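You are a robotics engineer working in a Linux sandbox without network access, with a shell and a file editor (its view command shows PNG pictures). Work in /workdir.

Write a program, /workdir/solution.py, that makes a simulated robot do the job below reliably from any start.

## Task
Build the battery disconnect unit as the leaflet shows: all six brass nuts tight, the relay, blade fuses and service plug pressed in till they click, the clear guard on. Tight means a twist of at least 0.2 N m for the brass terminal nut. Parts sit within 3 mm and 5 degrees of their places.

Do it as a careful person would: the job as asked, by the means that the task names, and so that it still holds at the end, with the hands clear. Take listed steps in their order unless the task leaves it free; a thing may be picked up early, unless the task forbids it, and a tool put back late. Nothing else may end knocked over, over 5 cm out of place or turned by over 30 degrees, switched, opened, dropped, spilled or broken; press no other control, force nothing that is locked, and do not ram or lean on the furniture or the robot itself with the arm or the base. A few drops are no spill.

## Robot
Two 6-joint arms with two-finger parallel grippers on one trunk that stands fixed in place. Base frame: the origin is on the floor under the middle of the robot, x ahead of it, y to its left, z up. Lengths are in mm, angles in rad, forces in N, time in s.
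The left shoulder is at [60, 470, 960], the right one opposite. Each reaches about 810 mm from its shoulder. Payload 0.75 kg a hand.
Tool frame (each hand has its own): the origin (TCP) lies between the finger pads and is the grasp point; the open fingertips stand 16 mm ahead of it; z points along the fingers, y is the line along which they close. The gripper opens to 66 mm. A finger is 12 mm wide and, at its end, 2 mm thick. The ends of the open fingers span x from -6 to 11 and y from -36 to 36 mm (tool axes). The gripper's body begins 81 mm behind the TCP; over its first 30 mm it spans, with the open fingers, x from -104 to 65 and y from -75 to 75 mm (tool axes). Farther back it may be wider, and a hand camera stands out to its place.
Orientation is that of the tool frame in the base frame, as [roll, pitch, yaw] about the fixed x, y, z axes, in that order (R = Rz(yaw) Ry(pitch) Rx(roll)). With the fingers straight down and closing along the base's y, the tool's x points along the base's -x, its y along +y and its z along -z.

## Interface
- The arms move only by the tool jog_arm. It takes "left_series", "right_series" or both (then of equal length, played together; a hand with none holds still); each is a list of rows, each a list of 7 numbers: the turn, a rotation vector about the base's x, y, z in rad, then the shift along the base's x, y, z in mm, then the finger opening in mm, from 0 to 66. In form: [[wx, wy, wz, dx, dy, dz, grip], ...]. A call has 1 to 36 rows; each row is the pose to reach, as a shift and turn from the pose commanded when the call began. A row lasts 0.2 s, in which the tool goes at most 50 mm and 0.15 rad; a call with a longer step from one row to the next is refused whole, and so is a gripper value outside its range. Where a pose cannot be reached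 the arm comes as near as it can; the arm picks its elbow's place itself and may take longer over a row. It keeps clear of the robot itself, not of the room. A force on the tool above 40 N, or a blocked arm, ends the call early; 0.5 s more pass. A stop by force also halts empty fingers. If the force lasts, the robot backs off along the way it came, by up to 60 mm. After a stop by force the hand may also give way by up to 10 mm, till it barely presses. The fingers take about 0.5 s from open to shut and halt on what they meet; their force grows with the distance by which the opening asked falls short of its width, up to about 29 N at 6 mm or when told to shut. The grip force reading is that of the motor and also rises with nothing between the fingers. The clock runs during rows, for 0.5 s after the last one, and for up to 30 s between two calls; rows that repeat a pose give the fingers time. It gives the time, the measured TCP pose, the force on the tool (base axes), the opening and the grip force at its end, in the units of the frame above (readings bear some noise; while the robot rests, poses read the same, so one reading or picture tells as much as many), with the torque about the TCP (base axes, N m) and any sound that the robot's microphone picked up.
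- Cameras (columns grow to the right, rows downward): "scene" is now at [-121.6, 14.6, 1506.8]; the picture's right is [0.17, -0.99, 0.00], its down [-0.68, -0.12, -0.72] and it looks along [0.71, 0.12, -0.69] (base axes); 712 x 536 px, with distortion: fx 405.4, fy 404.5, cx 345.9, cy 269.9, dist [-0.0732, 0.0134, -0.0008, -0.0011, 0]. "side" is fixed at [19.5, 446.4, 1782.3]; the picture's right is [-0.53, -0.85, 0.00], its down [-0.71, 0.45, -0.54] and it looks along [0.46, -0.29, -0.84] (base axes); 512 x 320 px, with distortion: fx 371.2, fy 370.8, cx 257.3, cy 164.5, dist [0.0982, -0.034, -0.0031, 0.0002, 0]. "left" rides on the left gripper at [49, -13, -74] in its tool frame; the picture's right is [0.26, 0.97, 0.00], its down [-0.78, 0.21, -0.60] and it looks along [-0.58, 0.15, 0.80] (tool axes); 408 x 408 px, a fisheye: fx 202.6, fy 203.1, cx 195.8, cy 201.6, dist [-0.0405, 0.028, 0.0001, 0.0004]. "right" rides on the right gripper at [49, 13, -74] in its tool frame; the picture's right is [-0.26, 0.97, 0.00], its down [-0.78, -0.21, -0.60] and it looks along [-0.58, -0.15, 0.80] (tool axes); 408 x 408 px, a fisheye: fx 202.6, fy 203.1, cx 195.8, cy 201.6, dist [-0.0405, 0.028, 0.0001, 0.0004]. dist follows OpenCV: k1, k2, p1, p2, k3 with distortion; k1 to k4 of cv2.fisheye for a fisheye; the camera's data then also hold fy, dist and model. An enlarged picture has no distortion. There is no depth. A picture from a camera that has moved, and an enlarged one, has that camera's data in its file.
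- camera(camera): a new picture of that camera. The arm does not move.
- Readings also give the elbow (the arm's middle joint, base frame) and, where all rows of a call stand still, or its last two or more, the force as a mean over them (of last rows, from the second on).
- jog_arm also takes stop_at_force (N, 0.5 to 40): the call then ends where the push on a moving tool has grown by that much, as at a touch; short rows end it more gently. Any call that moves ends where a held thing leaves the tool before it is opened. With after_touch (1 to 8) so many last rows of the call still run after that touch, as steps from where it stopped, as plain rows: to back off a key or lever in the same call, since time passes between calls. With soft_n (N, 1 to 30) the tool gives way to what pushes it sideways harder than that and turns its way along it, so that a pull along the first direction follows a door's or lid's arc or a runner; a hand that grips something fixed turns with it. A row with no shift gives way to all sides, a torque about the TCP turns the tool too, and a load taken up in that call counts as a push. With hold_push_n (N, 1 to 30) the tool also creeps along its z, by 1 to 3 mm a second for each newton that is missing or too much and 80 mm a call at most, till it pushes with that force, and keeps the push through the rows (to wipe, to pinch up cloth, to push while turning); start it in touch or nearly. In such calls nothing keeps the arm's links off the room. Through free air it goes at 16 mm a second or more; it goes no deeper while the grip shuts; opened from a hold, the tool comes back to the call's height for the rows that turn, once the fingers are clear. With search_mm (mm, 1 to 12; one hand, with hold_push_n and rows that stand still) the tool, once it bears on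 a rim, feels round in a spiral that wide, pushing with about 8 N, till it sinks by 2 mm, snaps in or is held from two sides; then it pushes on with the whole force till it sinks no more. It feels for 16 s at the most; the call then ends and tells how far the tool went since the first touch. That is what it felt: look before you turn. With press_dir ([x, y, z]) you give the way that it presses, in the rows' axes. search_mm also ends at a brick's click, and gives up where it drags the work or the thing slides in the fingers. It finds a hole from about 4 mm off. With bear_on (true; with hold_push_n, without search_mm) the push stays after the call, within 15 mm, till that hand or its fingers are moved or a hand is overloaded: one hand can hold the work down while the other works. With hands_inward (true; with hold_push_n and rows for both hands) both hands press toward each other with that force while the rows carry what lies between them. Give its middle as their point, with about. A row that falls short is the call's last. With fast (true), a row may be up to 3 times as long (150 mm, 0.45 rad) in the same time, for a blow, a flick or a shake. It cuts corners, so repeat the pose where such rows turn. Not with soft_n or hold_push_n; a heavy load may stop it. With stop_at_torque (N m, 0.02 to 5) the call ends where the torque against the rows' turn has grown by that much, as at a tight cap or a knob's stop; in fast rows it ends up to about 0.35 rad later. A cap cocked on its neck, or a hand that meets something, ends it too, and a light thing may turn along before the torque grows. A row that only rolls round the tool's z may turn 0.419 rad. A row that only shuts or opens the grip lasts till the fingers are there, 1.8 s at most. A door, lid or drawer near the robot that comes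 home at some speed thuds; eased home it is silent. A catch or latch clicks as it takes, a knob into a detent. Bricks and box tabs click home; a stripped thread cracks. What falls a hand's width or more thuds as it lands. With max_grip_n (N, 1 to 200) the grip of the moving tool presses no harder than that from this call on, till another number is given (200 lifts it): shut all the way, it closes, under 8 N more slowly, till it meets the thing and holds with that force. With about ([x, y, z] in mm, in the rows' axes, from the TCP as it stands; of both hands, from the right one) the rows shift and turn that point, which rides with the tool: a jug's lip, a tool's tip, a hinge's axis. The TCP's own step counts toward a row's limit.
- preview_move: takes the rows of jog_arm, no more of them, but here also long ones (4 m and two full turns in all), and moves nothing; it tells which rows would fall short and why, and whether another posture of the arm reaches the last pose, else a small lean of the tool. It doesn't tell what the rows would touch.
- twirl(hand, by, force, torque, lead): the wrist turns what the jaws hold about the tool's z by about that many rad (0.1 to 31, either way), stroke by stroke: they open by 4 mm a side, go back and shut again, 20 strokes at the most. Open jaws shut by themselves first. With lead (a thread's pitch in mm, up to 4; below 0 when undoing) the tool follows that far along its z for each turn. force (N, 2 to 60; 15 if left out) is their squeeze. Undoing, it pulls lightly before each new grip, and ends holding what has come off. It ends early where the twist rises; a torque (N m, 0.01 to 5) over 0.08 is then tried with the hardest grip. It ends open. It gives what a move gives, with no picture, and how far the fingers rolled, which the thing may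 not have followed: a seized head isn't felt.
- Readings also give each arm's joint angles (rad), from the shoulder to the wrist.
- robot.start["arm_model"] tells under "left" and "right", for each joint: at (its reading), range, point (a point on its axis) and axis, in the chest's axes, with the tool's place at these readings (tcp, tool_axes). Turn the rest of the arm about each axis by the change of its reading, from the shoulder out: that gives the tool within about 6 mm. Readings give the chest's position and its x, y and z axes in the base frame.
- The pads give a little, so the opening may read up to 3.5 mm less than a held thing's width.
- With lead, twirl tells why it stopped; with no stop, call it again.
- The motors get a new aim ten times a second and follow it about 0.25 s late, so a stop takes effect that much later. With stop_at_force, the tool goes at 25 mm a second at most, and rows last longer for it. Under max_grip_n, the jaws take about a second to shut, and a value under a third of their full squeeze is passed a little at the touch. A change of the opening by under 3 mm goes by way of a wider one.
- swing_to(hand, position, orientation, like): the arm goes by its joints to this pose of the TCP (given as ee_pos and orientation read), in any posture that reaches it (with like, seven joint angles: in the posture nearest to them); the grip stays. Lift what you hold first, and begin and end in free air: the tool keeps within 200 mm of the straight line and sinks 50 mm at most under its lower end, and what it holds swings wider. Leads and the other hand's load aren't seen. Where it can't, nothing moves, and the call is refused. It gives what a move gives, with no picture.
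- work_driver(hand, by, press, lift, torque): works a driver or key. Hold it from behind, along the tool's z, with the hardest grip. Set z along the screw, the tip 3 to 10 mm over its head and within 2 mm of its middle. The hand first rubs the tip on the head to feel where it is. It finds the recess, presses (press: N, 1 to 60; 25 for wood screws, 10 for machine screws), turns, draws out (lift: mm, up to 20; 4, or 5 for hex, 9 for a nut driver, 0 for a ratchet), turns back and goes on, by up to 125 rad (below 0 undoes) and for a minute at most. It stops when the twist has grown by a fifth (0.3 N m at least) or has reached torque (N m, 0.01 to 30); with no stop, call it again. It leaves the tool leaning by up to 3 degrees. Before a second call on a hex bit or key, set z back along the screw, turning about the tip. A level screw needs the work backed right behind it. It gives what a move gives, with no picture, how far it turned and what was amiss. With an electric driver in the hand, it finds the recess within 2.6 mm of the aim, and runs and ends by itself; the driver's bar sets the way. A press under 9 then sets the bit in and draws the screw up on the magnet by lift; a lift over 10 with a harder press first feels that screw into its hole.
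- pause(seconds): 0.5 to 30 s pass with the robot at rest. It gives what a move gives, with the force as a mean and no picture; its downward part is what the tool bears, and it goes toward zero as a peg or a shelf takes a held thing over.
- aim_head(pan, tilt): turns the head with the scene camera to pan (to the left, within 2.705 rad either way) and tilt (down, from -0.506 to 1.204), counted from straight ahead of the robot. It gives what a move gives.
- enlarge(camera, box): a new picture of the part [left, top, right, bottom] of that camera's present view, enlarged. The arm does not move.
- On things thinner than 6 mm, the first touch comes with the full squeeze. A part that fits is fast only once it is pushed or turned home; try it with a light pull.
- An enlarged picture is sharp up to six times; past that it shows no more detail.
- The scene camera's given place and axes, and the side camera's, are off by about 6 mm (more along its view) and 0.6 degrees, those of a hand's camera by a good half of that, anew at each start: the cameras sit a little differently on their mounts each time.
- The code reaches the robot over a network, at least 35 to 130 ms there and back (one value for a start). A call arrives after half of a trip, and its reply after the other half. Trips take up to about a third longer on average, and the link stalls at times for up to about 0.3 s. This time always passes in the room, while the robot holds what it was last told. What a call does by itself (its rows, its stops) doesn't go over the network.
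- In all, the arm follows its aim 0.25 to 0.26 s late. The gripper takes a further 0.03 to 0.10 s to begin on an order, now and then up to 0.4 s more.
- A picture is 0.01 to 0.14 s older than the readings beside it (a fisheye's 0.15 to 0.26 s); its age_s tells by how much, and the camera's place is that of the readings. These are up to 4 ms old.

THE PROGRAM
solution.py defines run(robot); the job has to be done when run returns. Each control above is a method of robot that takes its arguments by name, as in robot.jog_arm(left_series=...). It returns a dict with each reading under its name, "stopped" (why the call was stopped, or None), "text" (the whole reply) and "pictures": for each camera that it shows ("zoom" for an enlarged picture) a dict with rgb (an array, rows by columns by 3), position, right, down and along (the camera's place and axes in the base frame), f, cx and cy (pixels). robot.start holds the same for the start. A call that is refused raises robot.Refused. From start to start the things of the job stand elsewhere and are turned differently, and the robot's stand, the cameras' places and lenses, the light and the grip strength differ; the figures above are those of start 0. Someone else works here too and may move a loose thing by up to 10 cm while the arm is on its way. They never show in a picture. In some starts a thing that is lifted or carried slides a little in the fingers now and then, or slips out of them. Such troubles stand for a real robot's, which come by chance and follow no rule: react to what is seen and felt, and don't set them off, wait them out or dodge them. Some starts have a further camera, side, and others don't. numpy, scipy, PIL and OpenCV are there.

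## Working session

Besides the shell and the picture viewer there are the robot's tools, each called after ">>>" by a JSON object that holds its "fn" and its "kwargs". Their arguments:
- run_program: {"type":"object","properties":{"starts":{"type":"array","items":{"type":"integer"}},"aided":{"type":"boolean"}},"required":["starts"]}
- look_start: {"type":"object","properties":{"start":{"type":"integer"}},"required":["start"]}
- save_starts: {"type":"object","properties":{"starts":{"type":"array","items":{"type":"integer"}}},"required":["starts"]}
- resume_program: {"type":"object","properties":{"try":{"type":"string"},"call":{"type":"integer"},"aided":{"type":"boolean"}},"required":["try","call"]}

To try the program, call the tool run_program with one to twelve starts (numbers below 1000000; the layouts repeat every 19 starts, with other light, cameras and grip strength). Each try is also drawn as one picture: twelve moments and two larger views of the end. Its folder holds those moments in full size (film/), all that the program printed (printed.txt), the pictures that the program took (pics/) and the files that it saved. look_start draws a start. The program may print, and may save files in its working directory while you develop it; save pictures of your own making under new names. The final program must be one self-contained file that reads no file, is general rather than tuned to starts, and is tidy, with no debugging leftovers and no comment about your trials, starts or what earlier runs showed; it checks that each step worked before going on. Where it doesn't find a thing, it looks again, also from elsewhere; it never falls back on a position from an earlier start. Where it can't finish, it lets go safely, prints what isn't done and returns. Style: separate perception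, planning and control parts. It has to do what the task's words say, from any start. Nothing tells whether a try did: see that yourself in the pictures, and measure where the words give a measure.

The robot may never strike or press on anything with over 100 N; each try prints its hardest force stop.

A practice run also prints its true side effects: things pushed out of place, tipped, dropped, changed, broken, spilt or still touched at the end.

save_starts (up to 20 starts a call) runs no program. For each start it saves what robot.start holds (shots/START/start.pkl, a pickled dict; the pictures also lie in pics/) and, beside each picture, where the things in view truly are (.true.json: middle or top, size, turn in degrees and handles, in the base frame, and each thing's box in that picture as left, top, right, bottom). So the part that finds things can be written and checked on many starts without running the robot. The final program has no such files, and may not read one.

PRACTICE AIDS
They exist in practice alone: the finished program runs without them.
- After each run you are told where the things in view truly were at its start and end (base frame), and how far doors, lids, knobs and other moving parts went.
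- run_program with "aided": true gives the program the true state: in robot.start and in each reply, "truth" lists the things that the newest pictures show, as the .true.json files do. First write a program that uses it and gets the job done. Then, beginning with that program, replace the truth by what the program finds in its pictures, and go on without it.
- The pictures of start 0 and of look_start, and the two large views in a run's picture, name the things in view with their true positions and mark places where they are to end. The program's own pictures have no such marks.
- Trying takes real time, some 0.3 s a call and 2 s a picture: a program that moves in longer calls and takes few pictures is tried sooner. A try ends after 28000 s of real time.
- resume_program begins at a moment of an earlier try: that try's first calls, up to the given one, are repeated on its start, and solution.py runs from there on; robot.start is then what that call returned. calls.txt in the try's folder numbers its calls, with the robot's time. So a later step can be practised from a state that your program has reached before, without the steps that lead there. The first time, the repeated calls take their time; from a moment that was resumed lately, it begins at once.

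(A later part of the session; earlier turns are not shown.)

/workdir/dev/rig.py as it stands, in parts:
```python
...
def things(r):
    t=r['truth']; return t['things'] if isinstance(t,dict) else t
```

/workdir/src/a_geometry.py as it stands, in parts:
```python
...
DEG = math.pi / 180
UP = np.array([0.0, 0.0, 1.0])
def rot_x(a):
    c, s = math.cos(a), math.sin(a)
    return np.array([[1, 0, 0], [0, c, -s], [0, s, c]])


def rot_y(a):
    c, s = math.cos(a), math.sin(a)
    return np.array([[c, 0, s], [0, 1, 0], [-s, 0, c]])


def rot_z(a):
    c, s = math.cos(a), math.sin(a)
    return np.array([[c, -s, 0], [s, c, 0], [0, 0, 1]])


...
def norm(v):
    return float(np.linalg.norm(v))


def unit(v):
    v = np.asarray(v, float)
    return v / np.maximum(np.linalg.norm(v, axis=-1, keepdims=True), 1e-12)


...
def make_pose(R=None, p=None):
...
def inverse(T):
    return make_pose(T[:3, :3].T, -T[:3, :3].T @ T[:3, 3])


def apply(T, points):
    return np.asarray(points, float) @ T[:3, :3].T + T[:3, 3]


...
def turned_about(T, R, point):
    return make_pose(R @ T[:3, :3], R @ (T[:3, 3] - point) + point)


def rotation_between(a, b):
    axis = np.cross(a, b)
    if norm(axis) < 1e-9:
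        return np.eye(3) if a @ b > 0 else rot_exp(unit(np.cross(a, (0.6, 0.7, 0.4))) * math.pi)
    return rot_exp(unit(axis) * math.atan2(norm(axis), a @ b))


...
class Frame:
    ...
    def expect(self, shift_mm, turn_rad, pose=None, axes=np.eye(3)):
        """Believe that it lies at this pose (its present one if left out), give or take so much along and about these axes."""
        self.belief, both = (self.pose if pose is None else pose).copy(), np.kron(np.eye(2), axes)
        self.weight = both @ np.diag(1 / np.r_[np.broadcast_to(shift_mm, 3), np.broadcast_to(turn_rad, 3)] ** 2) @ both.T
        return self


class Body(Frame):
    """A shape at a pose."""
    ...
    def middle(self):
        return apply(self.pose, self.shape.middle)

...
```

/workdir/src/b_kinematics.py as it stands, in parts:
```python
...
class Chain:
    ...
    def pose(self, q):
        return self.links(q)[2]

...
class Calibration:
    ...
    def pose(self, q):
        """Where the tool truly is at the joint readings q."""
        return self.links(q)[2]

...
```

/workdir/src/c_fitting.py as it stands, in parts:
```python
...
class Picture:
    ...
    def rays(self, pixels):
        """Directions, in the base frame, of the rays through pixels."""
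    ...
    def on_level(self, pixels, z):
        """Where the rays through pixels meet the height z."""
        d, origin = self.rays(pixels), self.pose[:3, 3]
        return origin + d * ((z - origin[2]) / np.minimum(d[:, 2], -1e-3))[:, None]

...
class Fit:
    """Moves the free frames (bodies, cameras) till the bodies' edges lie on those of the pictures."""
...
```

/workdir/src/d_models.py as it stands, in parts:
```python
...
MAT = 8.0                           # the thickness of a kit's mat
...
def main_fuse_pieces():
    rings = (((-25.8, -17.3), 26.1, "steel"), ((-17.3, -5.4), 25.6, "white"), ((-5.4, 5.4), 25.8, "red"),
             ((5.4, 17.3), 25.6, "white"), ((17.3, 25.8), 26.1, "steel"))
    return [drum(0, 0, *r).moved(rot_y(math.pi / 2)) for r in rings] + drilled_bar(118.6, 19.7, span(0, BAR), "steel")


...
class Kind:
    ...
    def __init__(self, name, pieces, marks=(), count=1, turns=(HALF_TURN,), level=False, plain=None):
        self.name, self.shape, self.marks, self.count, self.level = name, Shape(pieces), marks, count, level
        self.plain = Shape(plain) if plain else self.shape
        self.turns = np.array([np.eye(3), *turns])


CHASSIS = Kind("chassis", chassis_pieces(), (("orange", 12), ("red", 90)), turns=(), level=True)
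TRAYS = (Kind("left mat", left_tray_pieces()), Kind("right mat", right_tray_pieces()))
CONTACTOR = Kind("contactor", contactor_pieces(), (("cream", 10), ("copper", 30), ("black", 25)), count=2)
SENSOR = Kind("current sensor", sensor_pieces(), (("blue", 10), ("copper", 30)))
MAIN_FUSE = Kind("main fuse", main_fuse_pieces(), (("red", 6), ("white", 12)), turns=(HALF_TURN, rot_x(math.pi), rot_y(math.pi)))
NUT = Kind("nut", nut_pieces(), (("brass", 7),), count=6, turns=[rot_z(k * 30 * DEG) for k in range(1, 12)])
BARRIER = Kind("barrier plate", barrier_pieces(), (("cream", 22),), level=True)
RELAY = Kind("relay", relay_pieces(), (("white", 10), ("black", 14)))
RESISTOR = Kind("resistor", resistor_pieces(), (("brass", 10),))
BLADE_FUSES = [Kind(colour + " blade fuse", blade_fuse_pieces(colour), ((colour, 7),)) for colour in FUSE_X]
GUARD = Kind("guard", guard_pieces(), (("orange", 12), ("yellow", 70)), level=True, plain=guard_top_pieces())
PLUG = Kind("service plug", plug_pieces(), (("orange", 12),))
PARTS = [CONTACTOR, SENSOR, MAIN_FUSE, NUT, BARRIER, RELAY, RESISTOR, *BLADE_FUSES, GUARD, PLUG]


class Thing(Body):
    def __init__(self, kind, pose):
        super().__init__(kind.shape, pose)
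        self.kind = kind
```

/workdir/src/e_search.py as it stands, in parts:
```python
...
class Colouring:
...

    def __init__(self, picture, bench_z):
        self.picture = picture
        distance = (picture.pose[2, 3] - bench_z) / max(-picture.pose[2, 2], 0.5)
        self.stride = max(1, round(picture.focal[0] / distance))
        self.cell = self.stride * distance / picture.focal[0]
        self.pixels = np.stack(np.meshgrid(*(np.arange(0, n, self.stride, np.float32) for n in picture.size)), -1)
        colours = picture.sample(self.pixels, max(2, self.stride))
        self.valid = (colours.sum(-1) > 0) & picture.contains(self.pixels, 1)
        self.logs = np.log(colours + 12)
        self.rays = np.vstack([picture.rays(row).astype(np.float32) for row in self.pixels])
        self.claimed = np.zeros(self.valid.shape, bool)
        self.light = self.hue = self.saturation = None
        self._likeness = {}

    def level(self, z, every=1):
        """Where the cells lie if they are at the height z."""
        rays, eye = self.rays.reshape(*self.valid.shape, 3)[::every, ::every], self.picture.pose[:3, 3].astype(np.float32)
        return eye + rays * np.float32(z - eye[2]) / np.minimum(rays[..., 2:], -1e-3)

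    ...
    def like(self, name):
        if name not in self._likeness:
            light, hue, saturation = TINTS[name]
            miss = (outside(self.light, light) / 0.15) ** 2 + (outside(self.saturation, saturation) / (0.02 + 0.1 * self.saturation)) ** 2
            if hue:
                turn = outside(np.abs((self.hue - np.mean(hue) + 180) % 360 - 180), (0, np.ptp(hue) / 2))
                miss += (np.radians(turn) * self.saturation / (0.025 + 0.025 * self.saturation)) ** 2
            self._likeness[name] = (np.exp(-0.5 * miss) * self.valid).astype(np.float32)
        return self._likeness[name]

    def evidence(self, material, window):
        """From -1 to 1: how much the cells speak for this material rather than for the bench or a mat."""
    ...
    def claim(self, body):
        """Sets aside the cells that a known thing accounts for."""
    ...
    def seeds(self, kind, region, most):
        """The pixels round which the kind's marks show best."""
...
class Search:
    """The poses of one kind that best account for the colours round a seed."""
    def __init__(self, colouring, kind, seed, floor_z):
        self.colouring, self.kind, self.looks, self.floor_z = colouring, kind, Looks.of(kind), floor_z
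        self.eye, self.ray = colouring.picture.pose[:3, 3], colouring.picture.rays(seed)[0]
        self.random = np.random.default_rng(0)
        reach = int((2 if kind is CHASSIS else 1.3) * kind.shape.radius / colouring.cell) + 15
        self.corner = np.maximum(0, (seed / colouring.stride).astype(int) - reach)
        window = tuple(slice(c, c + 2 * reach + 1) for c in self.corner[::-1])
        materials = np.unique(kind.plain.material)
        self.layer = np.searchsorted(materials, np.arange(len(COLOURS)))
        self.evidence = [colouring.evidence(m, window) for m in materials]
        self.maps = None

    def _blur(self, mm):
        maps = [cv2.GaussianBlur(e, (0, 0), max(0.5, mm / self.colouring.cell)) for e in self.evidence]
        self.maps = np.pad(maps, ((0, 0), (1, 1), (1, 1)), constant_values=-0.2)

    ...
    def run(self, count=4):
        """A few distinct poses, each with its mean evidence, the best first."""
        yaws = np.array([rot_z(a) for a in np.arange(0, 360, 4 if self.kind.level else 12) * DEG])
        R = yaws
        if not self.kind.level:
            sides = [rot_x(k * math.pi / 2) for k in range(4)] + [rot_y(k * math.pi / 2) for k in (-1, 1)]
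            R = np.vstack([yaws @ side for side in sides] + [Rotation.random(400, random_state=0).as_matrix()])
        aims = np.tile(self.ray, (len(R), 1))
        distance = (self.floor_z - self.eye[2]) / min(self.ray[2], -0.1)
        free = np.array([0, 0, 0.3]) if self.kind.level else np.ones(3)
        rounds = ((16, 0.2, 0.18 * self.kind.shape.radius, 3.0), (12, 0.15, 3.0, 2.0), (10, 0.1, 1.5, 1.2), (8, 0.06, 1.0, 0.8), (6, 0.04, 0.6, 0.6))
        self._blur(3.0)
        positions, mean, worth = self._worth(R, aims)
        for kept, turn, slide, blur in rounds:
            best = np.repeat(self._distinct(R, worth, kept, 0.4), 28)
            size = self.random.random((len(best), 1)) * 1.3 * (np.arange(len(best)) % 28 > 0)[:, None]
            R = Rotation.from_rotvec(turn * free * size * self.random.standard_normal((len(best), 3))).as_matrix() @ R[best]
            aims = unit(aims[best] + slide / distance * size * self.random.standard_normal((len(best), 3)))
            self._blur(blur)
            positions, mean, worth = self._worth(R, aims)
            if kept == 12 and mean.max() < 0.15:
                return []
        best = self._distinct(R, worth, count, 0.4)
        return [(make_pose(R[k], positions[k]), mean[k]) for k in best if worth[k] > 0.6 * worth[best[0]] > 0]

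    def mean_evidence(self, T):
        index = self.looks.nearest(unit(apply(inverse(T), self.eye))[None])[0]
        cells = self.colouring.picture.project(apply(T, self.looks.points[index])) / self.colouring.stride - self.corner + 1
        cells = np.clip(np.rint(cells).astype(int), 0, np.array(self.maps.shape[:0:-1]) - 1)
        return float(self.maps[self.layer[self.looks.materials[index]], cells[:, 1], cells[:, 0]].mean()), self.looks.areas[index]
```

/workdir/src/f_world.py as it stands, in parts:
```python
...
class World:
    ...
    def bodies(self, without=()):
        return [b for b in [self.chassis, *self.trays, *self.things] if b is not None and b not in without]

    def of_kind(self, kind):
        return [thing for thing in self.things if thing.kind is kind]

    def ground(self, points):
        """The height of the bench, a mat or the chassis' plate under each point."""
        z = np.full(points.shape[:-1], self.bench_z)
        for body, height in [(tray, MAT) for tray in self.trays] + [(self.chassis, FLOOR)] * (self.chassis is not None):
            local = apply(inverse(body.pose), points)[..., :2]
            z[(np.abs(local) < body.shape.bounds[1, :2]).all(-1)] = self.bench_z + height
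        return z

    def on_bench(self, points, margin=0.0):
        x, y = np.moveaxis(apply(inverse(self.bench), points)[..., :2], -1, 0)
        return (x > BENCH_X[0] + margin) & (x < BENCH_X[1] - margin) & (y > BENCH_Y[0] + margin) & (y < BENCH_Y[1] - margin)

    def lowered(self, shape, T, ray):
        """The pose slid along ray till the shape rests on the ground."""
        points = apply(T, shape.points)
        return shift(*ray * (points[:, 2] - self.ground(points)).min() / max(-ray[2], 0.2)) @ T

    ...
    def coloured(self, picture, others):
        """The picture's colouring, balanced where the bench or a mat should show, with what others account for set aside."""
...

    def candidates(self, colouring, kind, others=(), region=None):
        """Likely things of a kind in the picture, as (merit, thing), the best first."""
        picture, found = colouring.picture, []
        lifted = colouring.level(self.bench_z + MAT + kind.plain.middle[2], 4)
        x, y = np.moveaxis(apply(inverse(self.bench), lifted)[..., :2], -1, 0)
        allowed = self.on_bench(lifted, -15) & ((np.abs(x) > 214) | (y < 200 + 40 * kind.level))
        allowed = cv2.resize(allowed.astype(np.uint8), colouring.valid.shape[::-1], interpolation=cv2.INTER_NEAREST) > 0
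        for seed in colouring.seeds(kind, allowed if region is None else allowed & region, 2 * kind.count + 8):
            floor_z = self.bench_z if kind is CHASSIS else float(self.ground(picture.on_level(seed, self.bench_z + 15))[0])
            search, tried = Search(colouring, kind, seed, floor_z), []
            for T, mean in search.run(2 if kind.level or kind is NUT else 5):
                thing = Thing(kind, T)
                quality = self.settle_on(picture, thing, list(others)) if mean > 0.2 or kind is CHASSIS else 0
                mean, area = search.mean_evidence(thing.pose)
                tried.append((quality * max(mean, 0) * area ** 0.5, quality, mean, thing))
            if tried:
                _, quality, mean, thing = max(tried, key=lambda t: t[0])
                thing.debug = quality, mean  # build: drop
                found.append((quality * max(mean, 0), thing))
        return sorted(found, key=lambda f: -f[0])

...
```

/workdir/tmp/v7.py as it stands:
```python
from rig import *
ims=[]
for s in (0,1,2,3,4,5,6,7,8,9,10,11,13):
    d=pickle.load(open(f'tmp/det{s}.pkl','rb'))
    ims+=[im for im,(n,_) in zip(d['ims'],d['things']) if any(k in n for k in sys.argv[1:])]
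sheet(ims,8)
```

View /workdir/tmp/a.png

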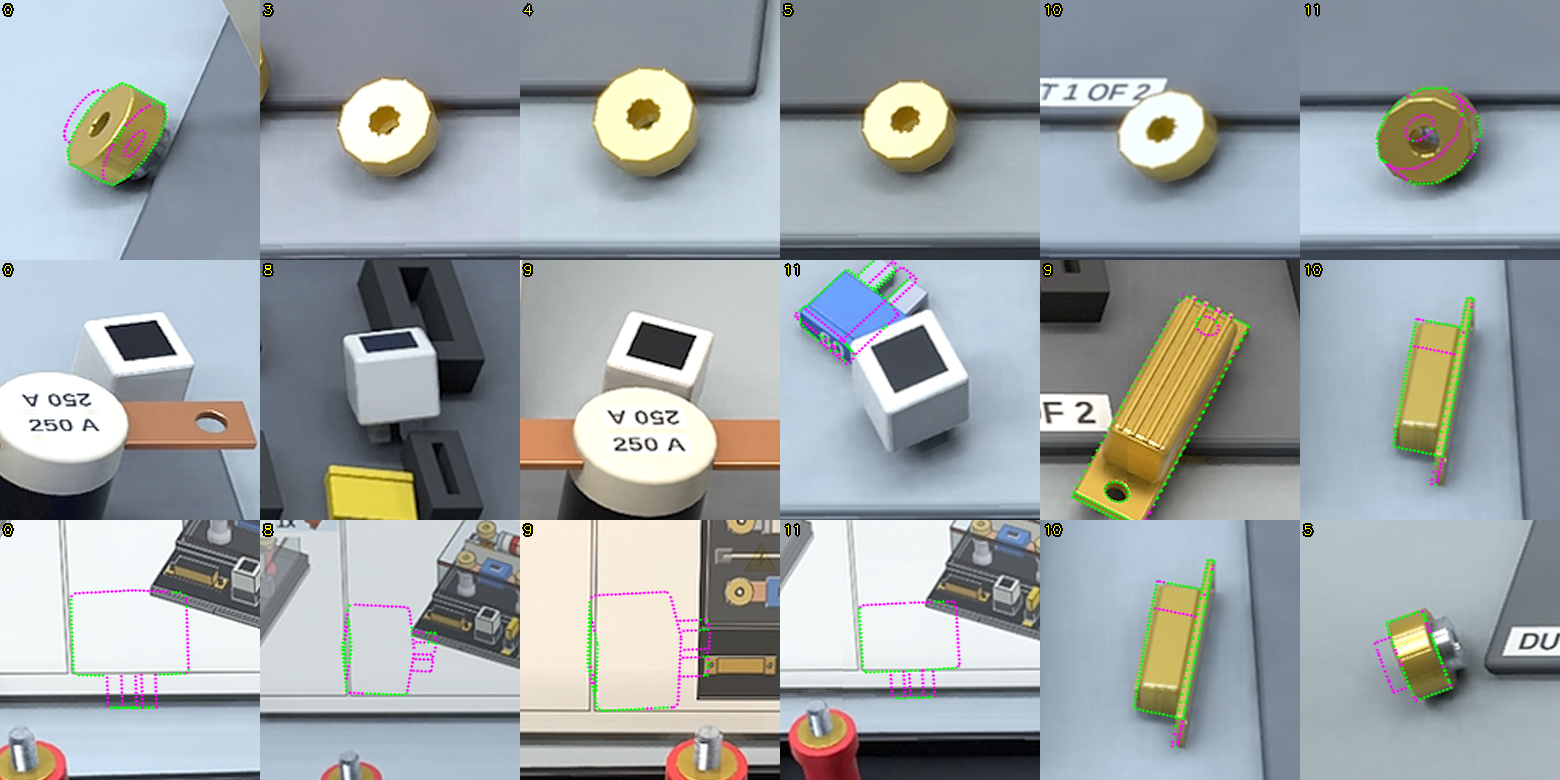

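```bash
cd /workdir; python3 - <<'E'
s=open('src/e_search.py').read()
s=s.replace('''    def __init__(self, picture, bench_z):
        self.picture = picture
        distance = (picture.pose[2, 3] - bench_z) / max(-picture.pose[2, 2], 0.5)
''','''    def __init__(self, picture, bench_z):
        self.picture = picture
        ray = picture.rays(picture.size / 2)[0]
        distance = (picture.pose[2, 3] - bench_z) / max(-ray[2], 0.35) * max(ray @ picture.pose[:3, 2], 0.5)
''')
s=s.replace('''        self.logs = np.log(colours + 12)
''','''        self.logs, self.glare = np.log(colours + 12), colours[..., :2].min(-1) > 228
''')
s=s.replace('''            self._likeness[name] = (np.exp(-0.5 * miss) * self.valid).astype(np.float32)
''','''            if name == "brass":
                miss = np.where(self.glare & (self.saturation > 0.1), np.minimum(miss, 1.0), miss)
            self._likeness[name] = (np.exp(-0.5 * miss) * self.valid).astype(np.float32)
''')
s=s.replace('''        self.evidence = [colouring.evidence(m, window) for m in materials]
        self.maps = None
''','''        self.evidence = [colouring.evidence(m, window) for m in materials]
        self._blur(0.6)
''')
s=s.replace("            if kept == 12 and mean.max() < 0.15:\n                return []\n","            if kept == 12 and mean.max() < 0.15:\n                self._blur(0.6)\n                return []\n")
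open('src/e_search.py','w').write(s)

s=open('src/d_models.py').read()
s=s.replace('''        self.turns = np.array([np.eye(3), *turns])
''','''        self.turns = np.array([np.eye(3), *turns])

    def look_alikes(self, T):
        """Other poses in which its main piece has the same outline."""
        low, high = self.shape.low[0], self.shape.high[0]
        flips = [rot_x(math.pi), rot_y(math.pi)] + [rot_z(math.pi / 2)] * (abs((high - low) @ (1, -1, 0)) < 1)
        known, poses = list(self.turns), []
        for R in flips:
            if not self.level and min(norm(R - turn) for turn in known) > 0.1:
                known += list(R @ self.turns)
                poses.append(T @ turned_about(np.eye(4), R, (low + high) / 2))
        return poses

    def off(self, T, S):
        """How far two of its poses are apart (mm and rad), allowing for its symmetry."""
        cosine = (np.einsum("ij,sij->s", T[:3, :3], S[:3, :3] @ self.turns).max() - 1) / 2
        return norm(apply(T, self.shape.middle) - apply(S, self.shape.middle)), math.acos(np.clip(cosine, -1, 1))
''')
s=s.replace('''    rings = (((-25.8, -17.3), 26.1, "steel"), ((-17.3, -5.4), 25.6, "white"), ((-5.4, 5.4), 25.8, "red"),''','''    rings = (((-5.4, 5.4), 25.8, "red"), ((-25.8, -17.3), 26.1, "steel"), ((-17.3, -5.4), 25.6, "white"),''')
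open('src/d_models.py','w').write(s)

s=open('src/f_world.py').read()
a=s.index("    def candidates(self")
s=s[:a]+'''    def candidates(self, colouring, kind, others=(), near=None):
        """Likely things of a kind in the picture, as (merit, thing), the best first. near: (point, distance) to which the search keeps."""
        lifted = colouring.level(self.bench_z + MAT + kind.plain.middle[2], 4)
        x, y = np.moveaxis(apply(inverse(self.bench), lifted)[..., :2], -1, 0)
        allowed = self.on_bench(lifted, -15) & ((np.abs(x) > 214) | (y < 165))
        if near:
            allowed &= np.linalg.norm((lifted - near[0])[..., :2], axis=-1) < near[1]
        allowed = cv2.resize(allowed.astype(np.uint8), colouring.valid.shape[::-1], interpolation=cv2.INTER_NEAREST) > 0
        found = []
        for seed in colouring.seeds(kind, allowed, 4 if near else 2 * kind.count + 8):
            search = self.search_at(colouring, kind, seed)
            guesses = [T for T, mean in search.run(2 if kind.level else 4) if mean > 0.2 or kind is CHASSIS]
            if guesses:
                found.append(self.best_of(kind, guesses, [search], list(others)))
        return sorted(found, key=lambda f: -f[0])

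    def search_at(self, colouring, kind, pixel):
        floor_z = self.bench_z if kind is CHASSIS else float(self.ground(colouring.picture.on_level(pixel, self.bench_z + 15))[0])
        return Search(colouring, kind, pixel, floor_z)

    def best_of(self, kind, guesses, searches, others):
        """Fits each guess, the best one's look-alikes, and the nearest poses of rest. Gives the merit of the best, and it as a thing."""
        tried = [self._judge(Thing(kind, T), searches, others) for T in guesses]
        _, merit, best = max(tried, key=lambda t: t[0])
        if merit > 0.08 and not kind.level:
            tried += [self._judge(Thing(kind, T), searches, others) for T in kind.look_alikes(best.pose)]
            for _, _, thing in sorted(tried, key=lambda t: -t[0])[:2]:
                R = thing.pose[:3, :3]
                axis = R[:, np.abs(R[2]).argmax()]
                if abs(axis[2]) > math.cos(28 * DEG):
                    resting = turned_about(thing.pose, rotation_between(axis * np.sign(axis[2]), UP), thing.middle())
                    tried.append(self._judge(Thing(kind, resting), searches, others, resting=True))
        return max(tried, key=lambda t: t[0])[1:]

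    def _judge(self, thing, searches, others, resting=False):
        """Fits a guess to the pictures' edges. Gives its rank among other guesses, its merit, and the thing."""
        pictures, kind = [search.colouring.picture for search in searches], thing.kind
        eye = pictures[0].pose[:3, 3]
        step = max(1, round(min(picture.focal[0] / norm(thing.middle() - picture.pose[:3, 3]) for picture in pictures) * 0.9))
        tilt, yaw = (2 * DEG, 3 * DEG) if kind.level else (1.5 * DEG if resting else 10 * DEG, 10 * DEG)
        fit, start = None, thing.pose
        for search, steps in ((True, (2 * step, step) if kind.level or len(pictures) > 1 else (step,)), (False, (step, 1))):
            ray = unit(thing.middle() - eye)
            if kind is not CHASSIS and len(pictures) == 1:
                thing.pose = self.lowered(kind.shape, thing.pose, ray)
            thing.expect(4, (tilt, tilt, yaw), make_pose(start[:3, :3], thing.pose[:3, 3]) if resting else None)
            thing.weight[:3, :3] -= np.outer(ray, ray) * (1 / 4 ** 2 - 1 / 10 ** 2) * (kind is CHASSIS or len(pictures) > 1)
            fit = Fit([(picture, thing) for picture in pictures], [thing], others + [thing], 250).run(steps, search)
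        quality = np.mean([share for share, count in (fit.quality(picture=picture) for picture in pictures) if count > 10] or [0])
        mean, area = np.mean([search.mean_evidence(thing.pose) for search in searches], 0)
        merit = quality * max(mean, 0)
        odds = (1.1 if resting else 1) * (0.85 if thing.pose[2, 2] < -0.5 and kind is not MAIN_FUSE else 1)
        thing.debug = quality, mean  # build: drop
        return quality * merit * area ** 0.5 * odds, merit, thing

    def find(self, picture, kinds, others=(), near=None):
        """Seeks the things of these kinds that are missing, and adds those that it finds."""
        known = self.bodies() + list(others)
        colouring = self.coloured(picture, known)
        for least in (0.3, 0.2, 0.12):
            missing = [kind for kind in kinds if len(self.of_kind(kind)) < kind.count]
            found = [c for kind in missing for c in self.candidates(colouring, kind, known, near) if c[0] > least]
            for merit, thing in sorted(found, key=lambda c: -c[0] * c[1].shape.radius ** 0.5):
                covered = colouring.covered(Body(thing.kind.plain, thing.pose))
                if len(self.of_kind(thing.kind)) < thing.kind.count and colouring.claimed[covered].mean() < 0.4:
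                    self.things.append(thing)
                    known.append(thing)
                    colouring.claim(thing)
                    thing.round = least  # build: drop
'''
open('src/f_world.py','w').write(s)
E
cat > tmp/all.sh <<'E'
cd /workdir; (./py tmp/t18.py 0 1 2 3 4 5 13 > tmp/o1 2>&1 & ./py tmp/t18.py 6 7 8 9 10 11 > tmp/o2 2>&1; wait); cat tmp/o1 tmp/o2
E
bash tmp/all.sh;  ./py tmp/v7.py plug blade relay
```

```text
Traceback (most recent call last):
  File "/workdir/tmp/t18.py", line 7, in <module>
    w.lay_out(pic); w.find(pic,PARTS)
                    ~~~~~~^^^^^^^^^^^
  File "/workdir/src/f_world.py", line 189, in find
    found = [c for kind in missing for c in self.candidates(colouring, kind, known, near) if c[0] > least]
                                            ~~~~~~~~~~~~~~~^^^^^^^^^^^^^^^^^^^^^^^^^^^^^^
  File "/workdir/src/f_world.py", line 141, in candidates
    found.append(self.best_of(kind, guesses, [search], list(others)))
                 ~~~~~~~~~~~~^^^^^^^^^^^^^^^^^^^^^^^^^^^^^^^^^^^^^^^
  File "/workdir/src/f_world.py", line 153, in best_of
    tried += [self._judge(Thing(kind, T), searches, others) for T in kind.look_alikes(best.pose)]
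                                                                     ~~~~~~~~~~~~~~~~^^^^^^^^^^^
  File "/workdir/src/d_models.py", line 160, in look_alikes
    flips = [rot_x(math.pi), rot_y(math.pi)] + [rot_z(math.pi / 2)] * (abs((high - low) @ (1, -1, 0)) < 1)
                                               ~~~~~~~~~~~~~~~~~~~~~^~~~~~~~~~~~~~~~~~~~~~~~~~~~~~~~~~~~~~
TypeError: can't multiply sequence by non-int of type 'numpy.bool'
Traceback (most recent call last):
  File "/workdir/tmp/t18.py", line 7, in <module>
    w.lay_out(pic); w.find(pic,PARTS)
                    ~~~~~~^^^^^^^^^^^
  File "/workdir/src/f_world.py", line 189, in find
    found = [c for kind in missing for c in self.candidates(colouring, kind, known, near) if c[0] > least]
                                            ~~~~~~~~~~~~~~~^^^^^^^^^^^^^^^^^^^^^^^^^^^^^^
  File "/workdir/src/f_world.py", line 141, in candidates
    found.append(self.best_of(kind, guesses, [search], list(others)))
                 ~~~~~~~~~~~~^^^^^^^^^^^^^^^^^^^^^^^^^^^^^^^^^^^^^^^
  File "/workdir/src/f_world.py", line 153, in best_of
    tried += [self._judge(Thing(kind, T), searches, others) for T in kind.look_alikes(best.pose)]
                                                                     ~~~~~~~~~~~~~~~~^^^^^^^^^^^
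  File "/workdir/src/d_models.py", line 160, in look_alikes
    flips = [rot_x(math.pi), rot_y(math.pi)] + [rot_z(math.pi / 2)] * (abs((high - low) @ (1, -1, 0)) < 1)
                                               ~~~~~~~~~~~~~~~~~~~~~^~~~~~~~~~~~~~~~~~~~~~~~~~~~~~~~~~~~~~
TypeError: can't multiply sequence by non-int of type 'numpy.bool'
```

```bash
cd /workdir; ls -la . src dev tmp | head -150; wc -l src/*.py
```

```text
.:
total 56
drwxr-xr-x  9 agent agent 4096 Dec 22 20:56 .
drwxr-xr-x 22 root  root  4096 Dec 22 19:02 ..
-rw-r--r--  1 agent agent   48 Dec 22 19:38 .bashrc
drwxr-xr-x  3 agent agent 4096 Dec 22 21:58 dev
-rwxr-xr-x  1 agent agent  654 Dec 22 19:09 mont.py
drwxr-xr-x  2 agent agent 4096 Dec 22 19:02 pics
-rwxr-xr-x  1 agent agent   96 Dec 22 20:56 py
drwxr-xr-x 28 agent agent 4096 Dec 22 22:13 runs
drwxr-xr-x 21 agent agent 4096 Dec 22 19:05 shots
-rw-r--r--  1 agent agent 1423 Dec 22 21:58 solution.py
drwxr-xr-x  3 agent agent 4096 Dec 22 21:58 src
drwxr-xr-x  3 agent agent 4096 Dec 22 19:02 start0
drwxr-xr-x  2 agent agent 4096 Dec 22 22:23 tmp

dev:
total 44
drwxr-xr-x 3 agent agent 4096 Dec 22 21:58 .
drwxr-xr-x 9 agent agent 4096 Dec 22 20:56 ..
drwxr-xr-x 2 agent agent 4096 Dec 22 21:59 __pycache__
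-rw-r--r-- 1 agent agent 2782 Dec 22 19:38 bundle.py
-rw-r--r-- 1 agent agent 3029 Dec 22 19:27 hx.py
-rw-r--r-- 1 agent agent 2293 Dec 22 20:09 kin.py
-rw-r--r-- 1 agent agent 2349 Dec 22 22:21 params.json
-rw-r--r-- 1 agent agent 6428 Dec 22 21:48 pmodels.py
-rw-r--r-- 1 agent agent  369 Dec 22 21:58 rig.py
-rw-r--r-- 1 agent agent 1332 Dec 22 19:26 viz.py

src:
total 132
drwxr-xr-x 3 agent agent  4096 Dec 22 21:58 .
drwxr-xr-x 9 agent agent  4096 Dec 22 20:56 ..
drwxr-xr-x 2 agent agent  4096 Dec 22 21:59 __pycache__
-rw-r--r-- 1 agent agent 13451 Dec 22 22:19 a_geometry.py
-rw-r--r-- 1 agent agent  6542 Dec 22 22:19 b_kinematics.py
-rw-r--r-- 1 agent agent 14314 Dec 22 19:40 c_fitting.py
-rw-r--r-- 1 agent agent 10557 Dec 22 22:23 d_models.py
-rw-r--r-- 1 agent agent 12572 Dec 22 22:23 e_search.py
-rw-r--r-- 1 agent agent 12402 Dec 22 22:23 f_world.py
-rw-r--r-- 1 agent agent  7922 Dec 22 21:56 g_control.py
-rw-r--r-- 1 agent agent  3795 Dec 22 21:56 h_sight.py
-rw-r--r-- 1 agent agent 19488 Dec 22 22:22 i_planning.py
-rw-r--r-- 1 agent agent  2230 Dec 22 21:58 j_skills.py

tmp:
total 123964
drwxr-xr-x 2 agent agent     4096 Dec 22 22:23 .
drwxr-xr-x 9 agent agent     4096 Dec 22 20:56 ..
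-rw-r--r-- 1 agent agent  3485478 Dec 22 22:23 a.png
-rw-r--r-- 1 agent agent     1028 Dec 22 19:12 a.py
-rw-r--r-- 1 agent agent      131 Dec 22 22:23 all.sh
-rw-r--r-- 1 agent agent    26125 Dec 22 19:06 all_truth.txt
-rw-r--r-- 1 agent agent  1551567 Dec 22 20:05 b.png
-rw-r--r-- 1 agent agent   547759 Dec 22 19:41 cal.pkl
-rw-r--r-- 1 agent agent     5530 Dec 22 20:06 calres.pkl
-rw-r--r-- 1 agent agent      507 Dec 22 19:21 crop.py
-rw-r--r-- 1 agent agent  2164976 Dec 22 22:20 det0.pkl
-rw-r--r-- 1 agent agent  1118907 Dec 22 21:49 det0.png
-rw-r--r-- 1 agent agent  2164976 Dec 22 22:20 det1.pkl
-rw-r--r-- 1 agent agent  2044766 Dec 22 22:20 det10.pkl
-rw-r--r-- 1 agent agent  1047638 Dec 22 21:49 det10.png
-rw-r--r-- 1 agent agent  2164976 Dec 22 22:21 det11.pkl
-rw-r--r-- 1 agent agent  1111412 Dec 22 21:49 det11.png
-rw-r--r-- 1 agent agent  2164976 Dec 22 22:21 det13.pkl
-rw-r--r-- 1 agent agent  1098279 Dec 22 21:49 det13.png
-rw-r--r-- 1 agent agent  2164976 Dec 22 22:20 det2.pkl
-rw-r--r-- 1 agent agent  2044766 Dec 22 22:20 det3.pkl
-rw-r--r-- 1 agent agent  2044766 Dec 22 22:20 det4.pkl
-rw-r--r-- 1 agent agent  1128117 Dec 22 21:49 det4.png
-rw-r--r-- 1 agent agent  2044766 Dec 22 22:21 det5.pkl
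-rw-r--r-- 1 agent agent  2164976 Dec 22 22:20 det6.pkl
-rw-r--r-- 1 agent agent  2164976 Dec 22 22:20 det7.pkl
-rw-r--r-- 1 agent agent  2164976 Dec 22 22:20 det8.pkl
-rw-r--r-- 1 agent agent  1079842 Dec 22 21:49 det8.png
-rw-r--r-- 1 agent agent  2164976 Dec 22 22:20 det9.pkl
-rw-r--r-- 1 agent agent  1790458 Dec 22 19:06 m0.png
-rw-r--r-- 1 agent agent  1793210 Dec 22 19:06 m1.png
-rw-r--r-- 1 agent agent  1833809 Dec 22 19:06 m2.png
-rw-r--r-- 1 agent agent  1811179 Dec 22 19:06 m3.png
-rw-r--r-- 1 agent agent  1344647 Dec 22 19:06 m4.png
-rw-r--r-- 1 agent agent     1198 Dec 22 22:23 o1
-rw-r--r-- 1 agent agent     1198 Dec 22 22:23 o2
-rw-r--r-- 1 agent agent    14375 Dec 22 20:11 poses.pkl
-rw-r--r-- 1 agent agent     1431 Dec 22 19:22 rect.py
-rw-r--r-- 1 agent agent 60413295 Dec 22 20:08 scenes.pkl
-rw-r--r-- 1 agent agent  4626974 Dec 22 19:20 st0.png
-rw-r--r-- 1 agent agent  1214499 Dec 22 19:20 st0_s.png
-rw-r--r-- 1 agent agent  2839378 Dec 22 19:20 st10.png
-rw-r--r-- 1 agent agent   774316 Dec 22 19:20 st10_s.png
-rw-r--r-- 1 agent agent  3763558 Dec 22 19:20 st4.png
-rw-r--r-- 1 agent agent   996735 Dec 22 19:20 st4_s.png
-rw-r--r-- 1 agent agent  2858529 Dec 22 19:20 st8.png
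-rw-r--r-- 1 agent agent   765186 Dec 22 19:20 st8_s.png
-rw-r--r-- 1 agent agent     1185 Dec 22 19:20 stitch.py
-rw-r--r-- 1 agent agent      755 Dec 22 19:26 t1.py
-rw-r--r-- 1 agent agent     2072 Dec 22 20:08 t10.py
-rw-r--r-- 1 agent agent      917 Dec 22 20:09 t11.py
-rw-r--r-- 1 agent agent     2435 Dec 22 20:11 t12.py
-rw-r--r-- 1 agent agent     2180 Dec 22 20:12 t13.py
-rw-r--r-- 1 agent agent     1687 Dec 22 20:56 t14.py
-rw-r--r-- 1 agent agent      928 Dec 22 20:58 t15.py
-rw-r--r-- 1 agent agent      778 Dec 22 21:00 t16.py
-rw-r--r-- 1 agent agent     1166 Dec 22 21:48 t17.py
-rw-r--r-- 1 agent agent     1540 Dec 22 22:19 t18.py
-rw-r--r-- 1 agent agent     2628 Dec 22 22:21 t19.py
-rw-r--r-- 1 agent agent      553 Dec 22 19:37 t2.py
-rw-r--r-- 1 agent agent     2674 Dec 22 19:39 t3.py
-rw-r--r-- 1 agent agent     2288 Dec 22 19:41 t4.py
-rw-r--r-- 1 agent agent      660 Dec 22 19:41 t5.py
-rw-r--r-- 1 agent agent     1131 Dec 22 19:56 t6.py
-rw-r--r-- 1 agent agent     1198 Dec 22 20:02 t7.py
-rw-r--r-- 1 agent agent      794 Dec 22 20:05 t8.py
-rw-r--r-- 1 agent agent     2062 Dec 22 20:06 t9.py
-rw-r--r-- 1 agent agent      254 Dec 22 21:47 v1.py
-rw-r--r-- 1 agent agent      419 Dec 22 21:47 v2.py
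-rw-r--r-- 1 agent agent      880 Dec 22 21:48 v3.py
-rw-r--r-- 1 agent agent      422 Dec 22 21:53 v4.py
-rw-r--r-- 1 agent agent      841 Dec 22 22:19 v5.py
-rw-r--r-- 1 agent agent      292 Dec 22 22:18 v6.py
-rw-r--r-- 1 agent agent      220 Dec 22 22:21 v7.py
-rw-r--r-- 1 agent agent      674 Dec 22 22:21 v8.py
-rw-r--r-- 1 agent agent      957 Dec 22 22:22 v9.py
   331 src/a_geometry.py
   128 src/b_kinematics.py
   269 src/c_fitting.py
   192 src/d_models.py
   216 src/e_search.py
   196 src/f_world.py
   166 src/g_control.py
    74 src/h_sight.py
   326 src/i_planning.py
    49 src/j_skills.py
  1947 total
```

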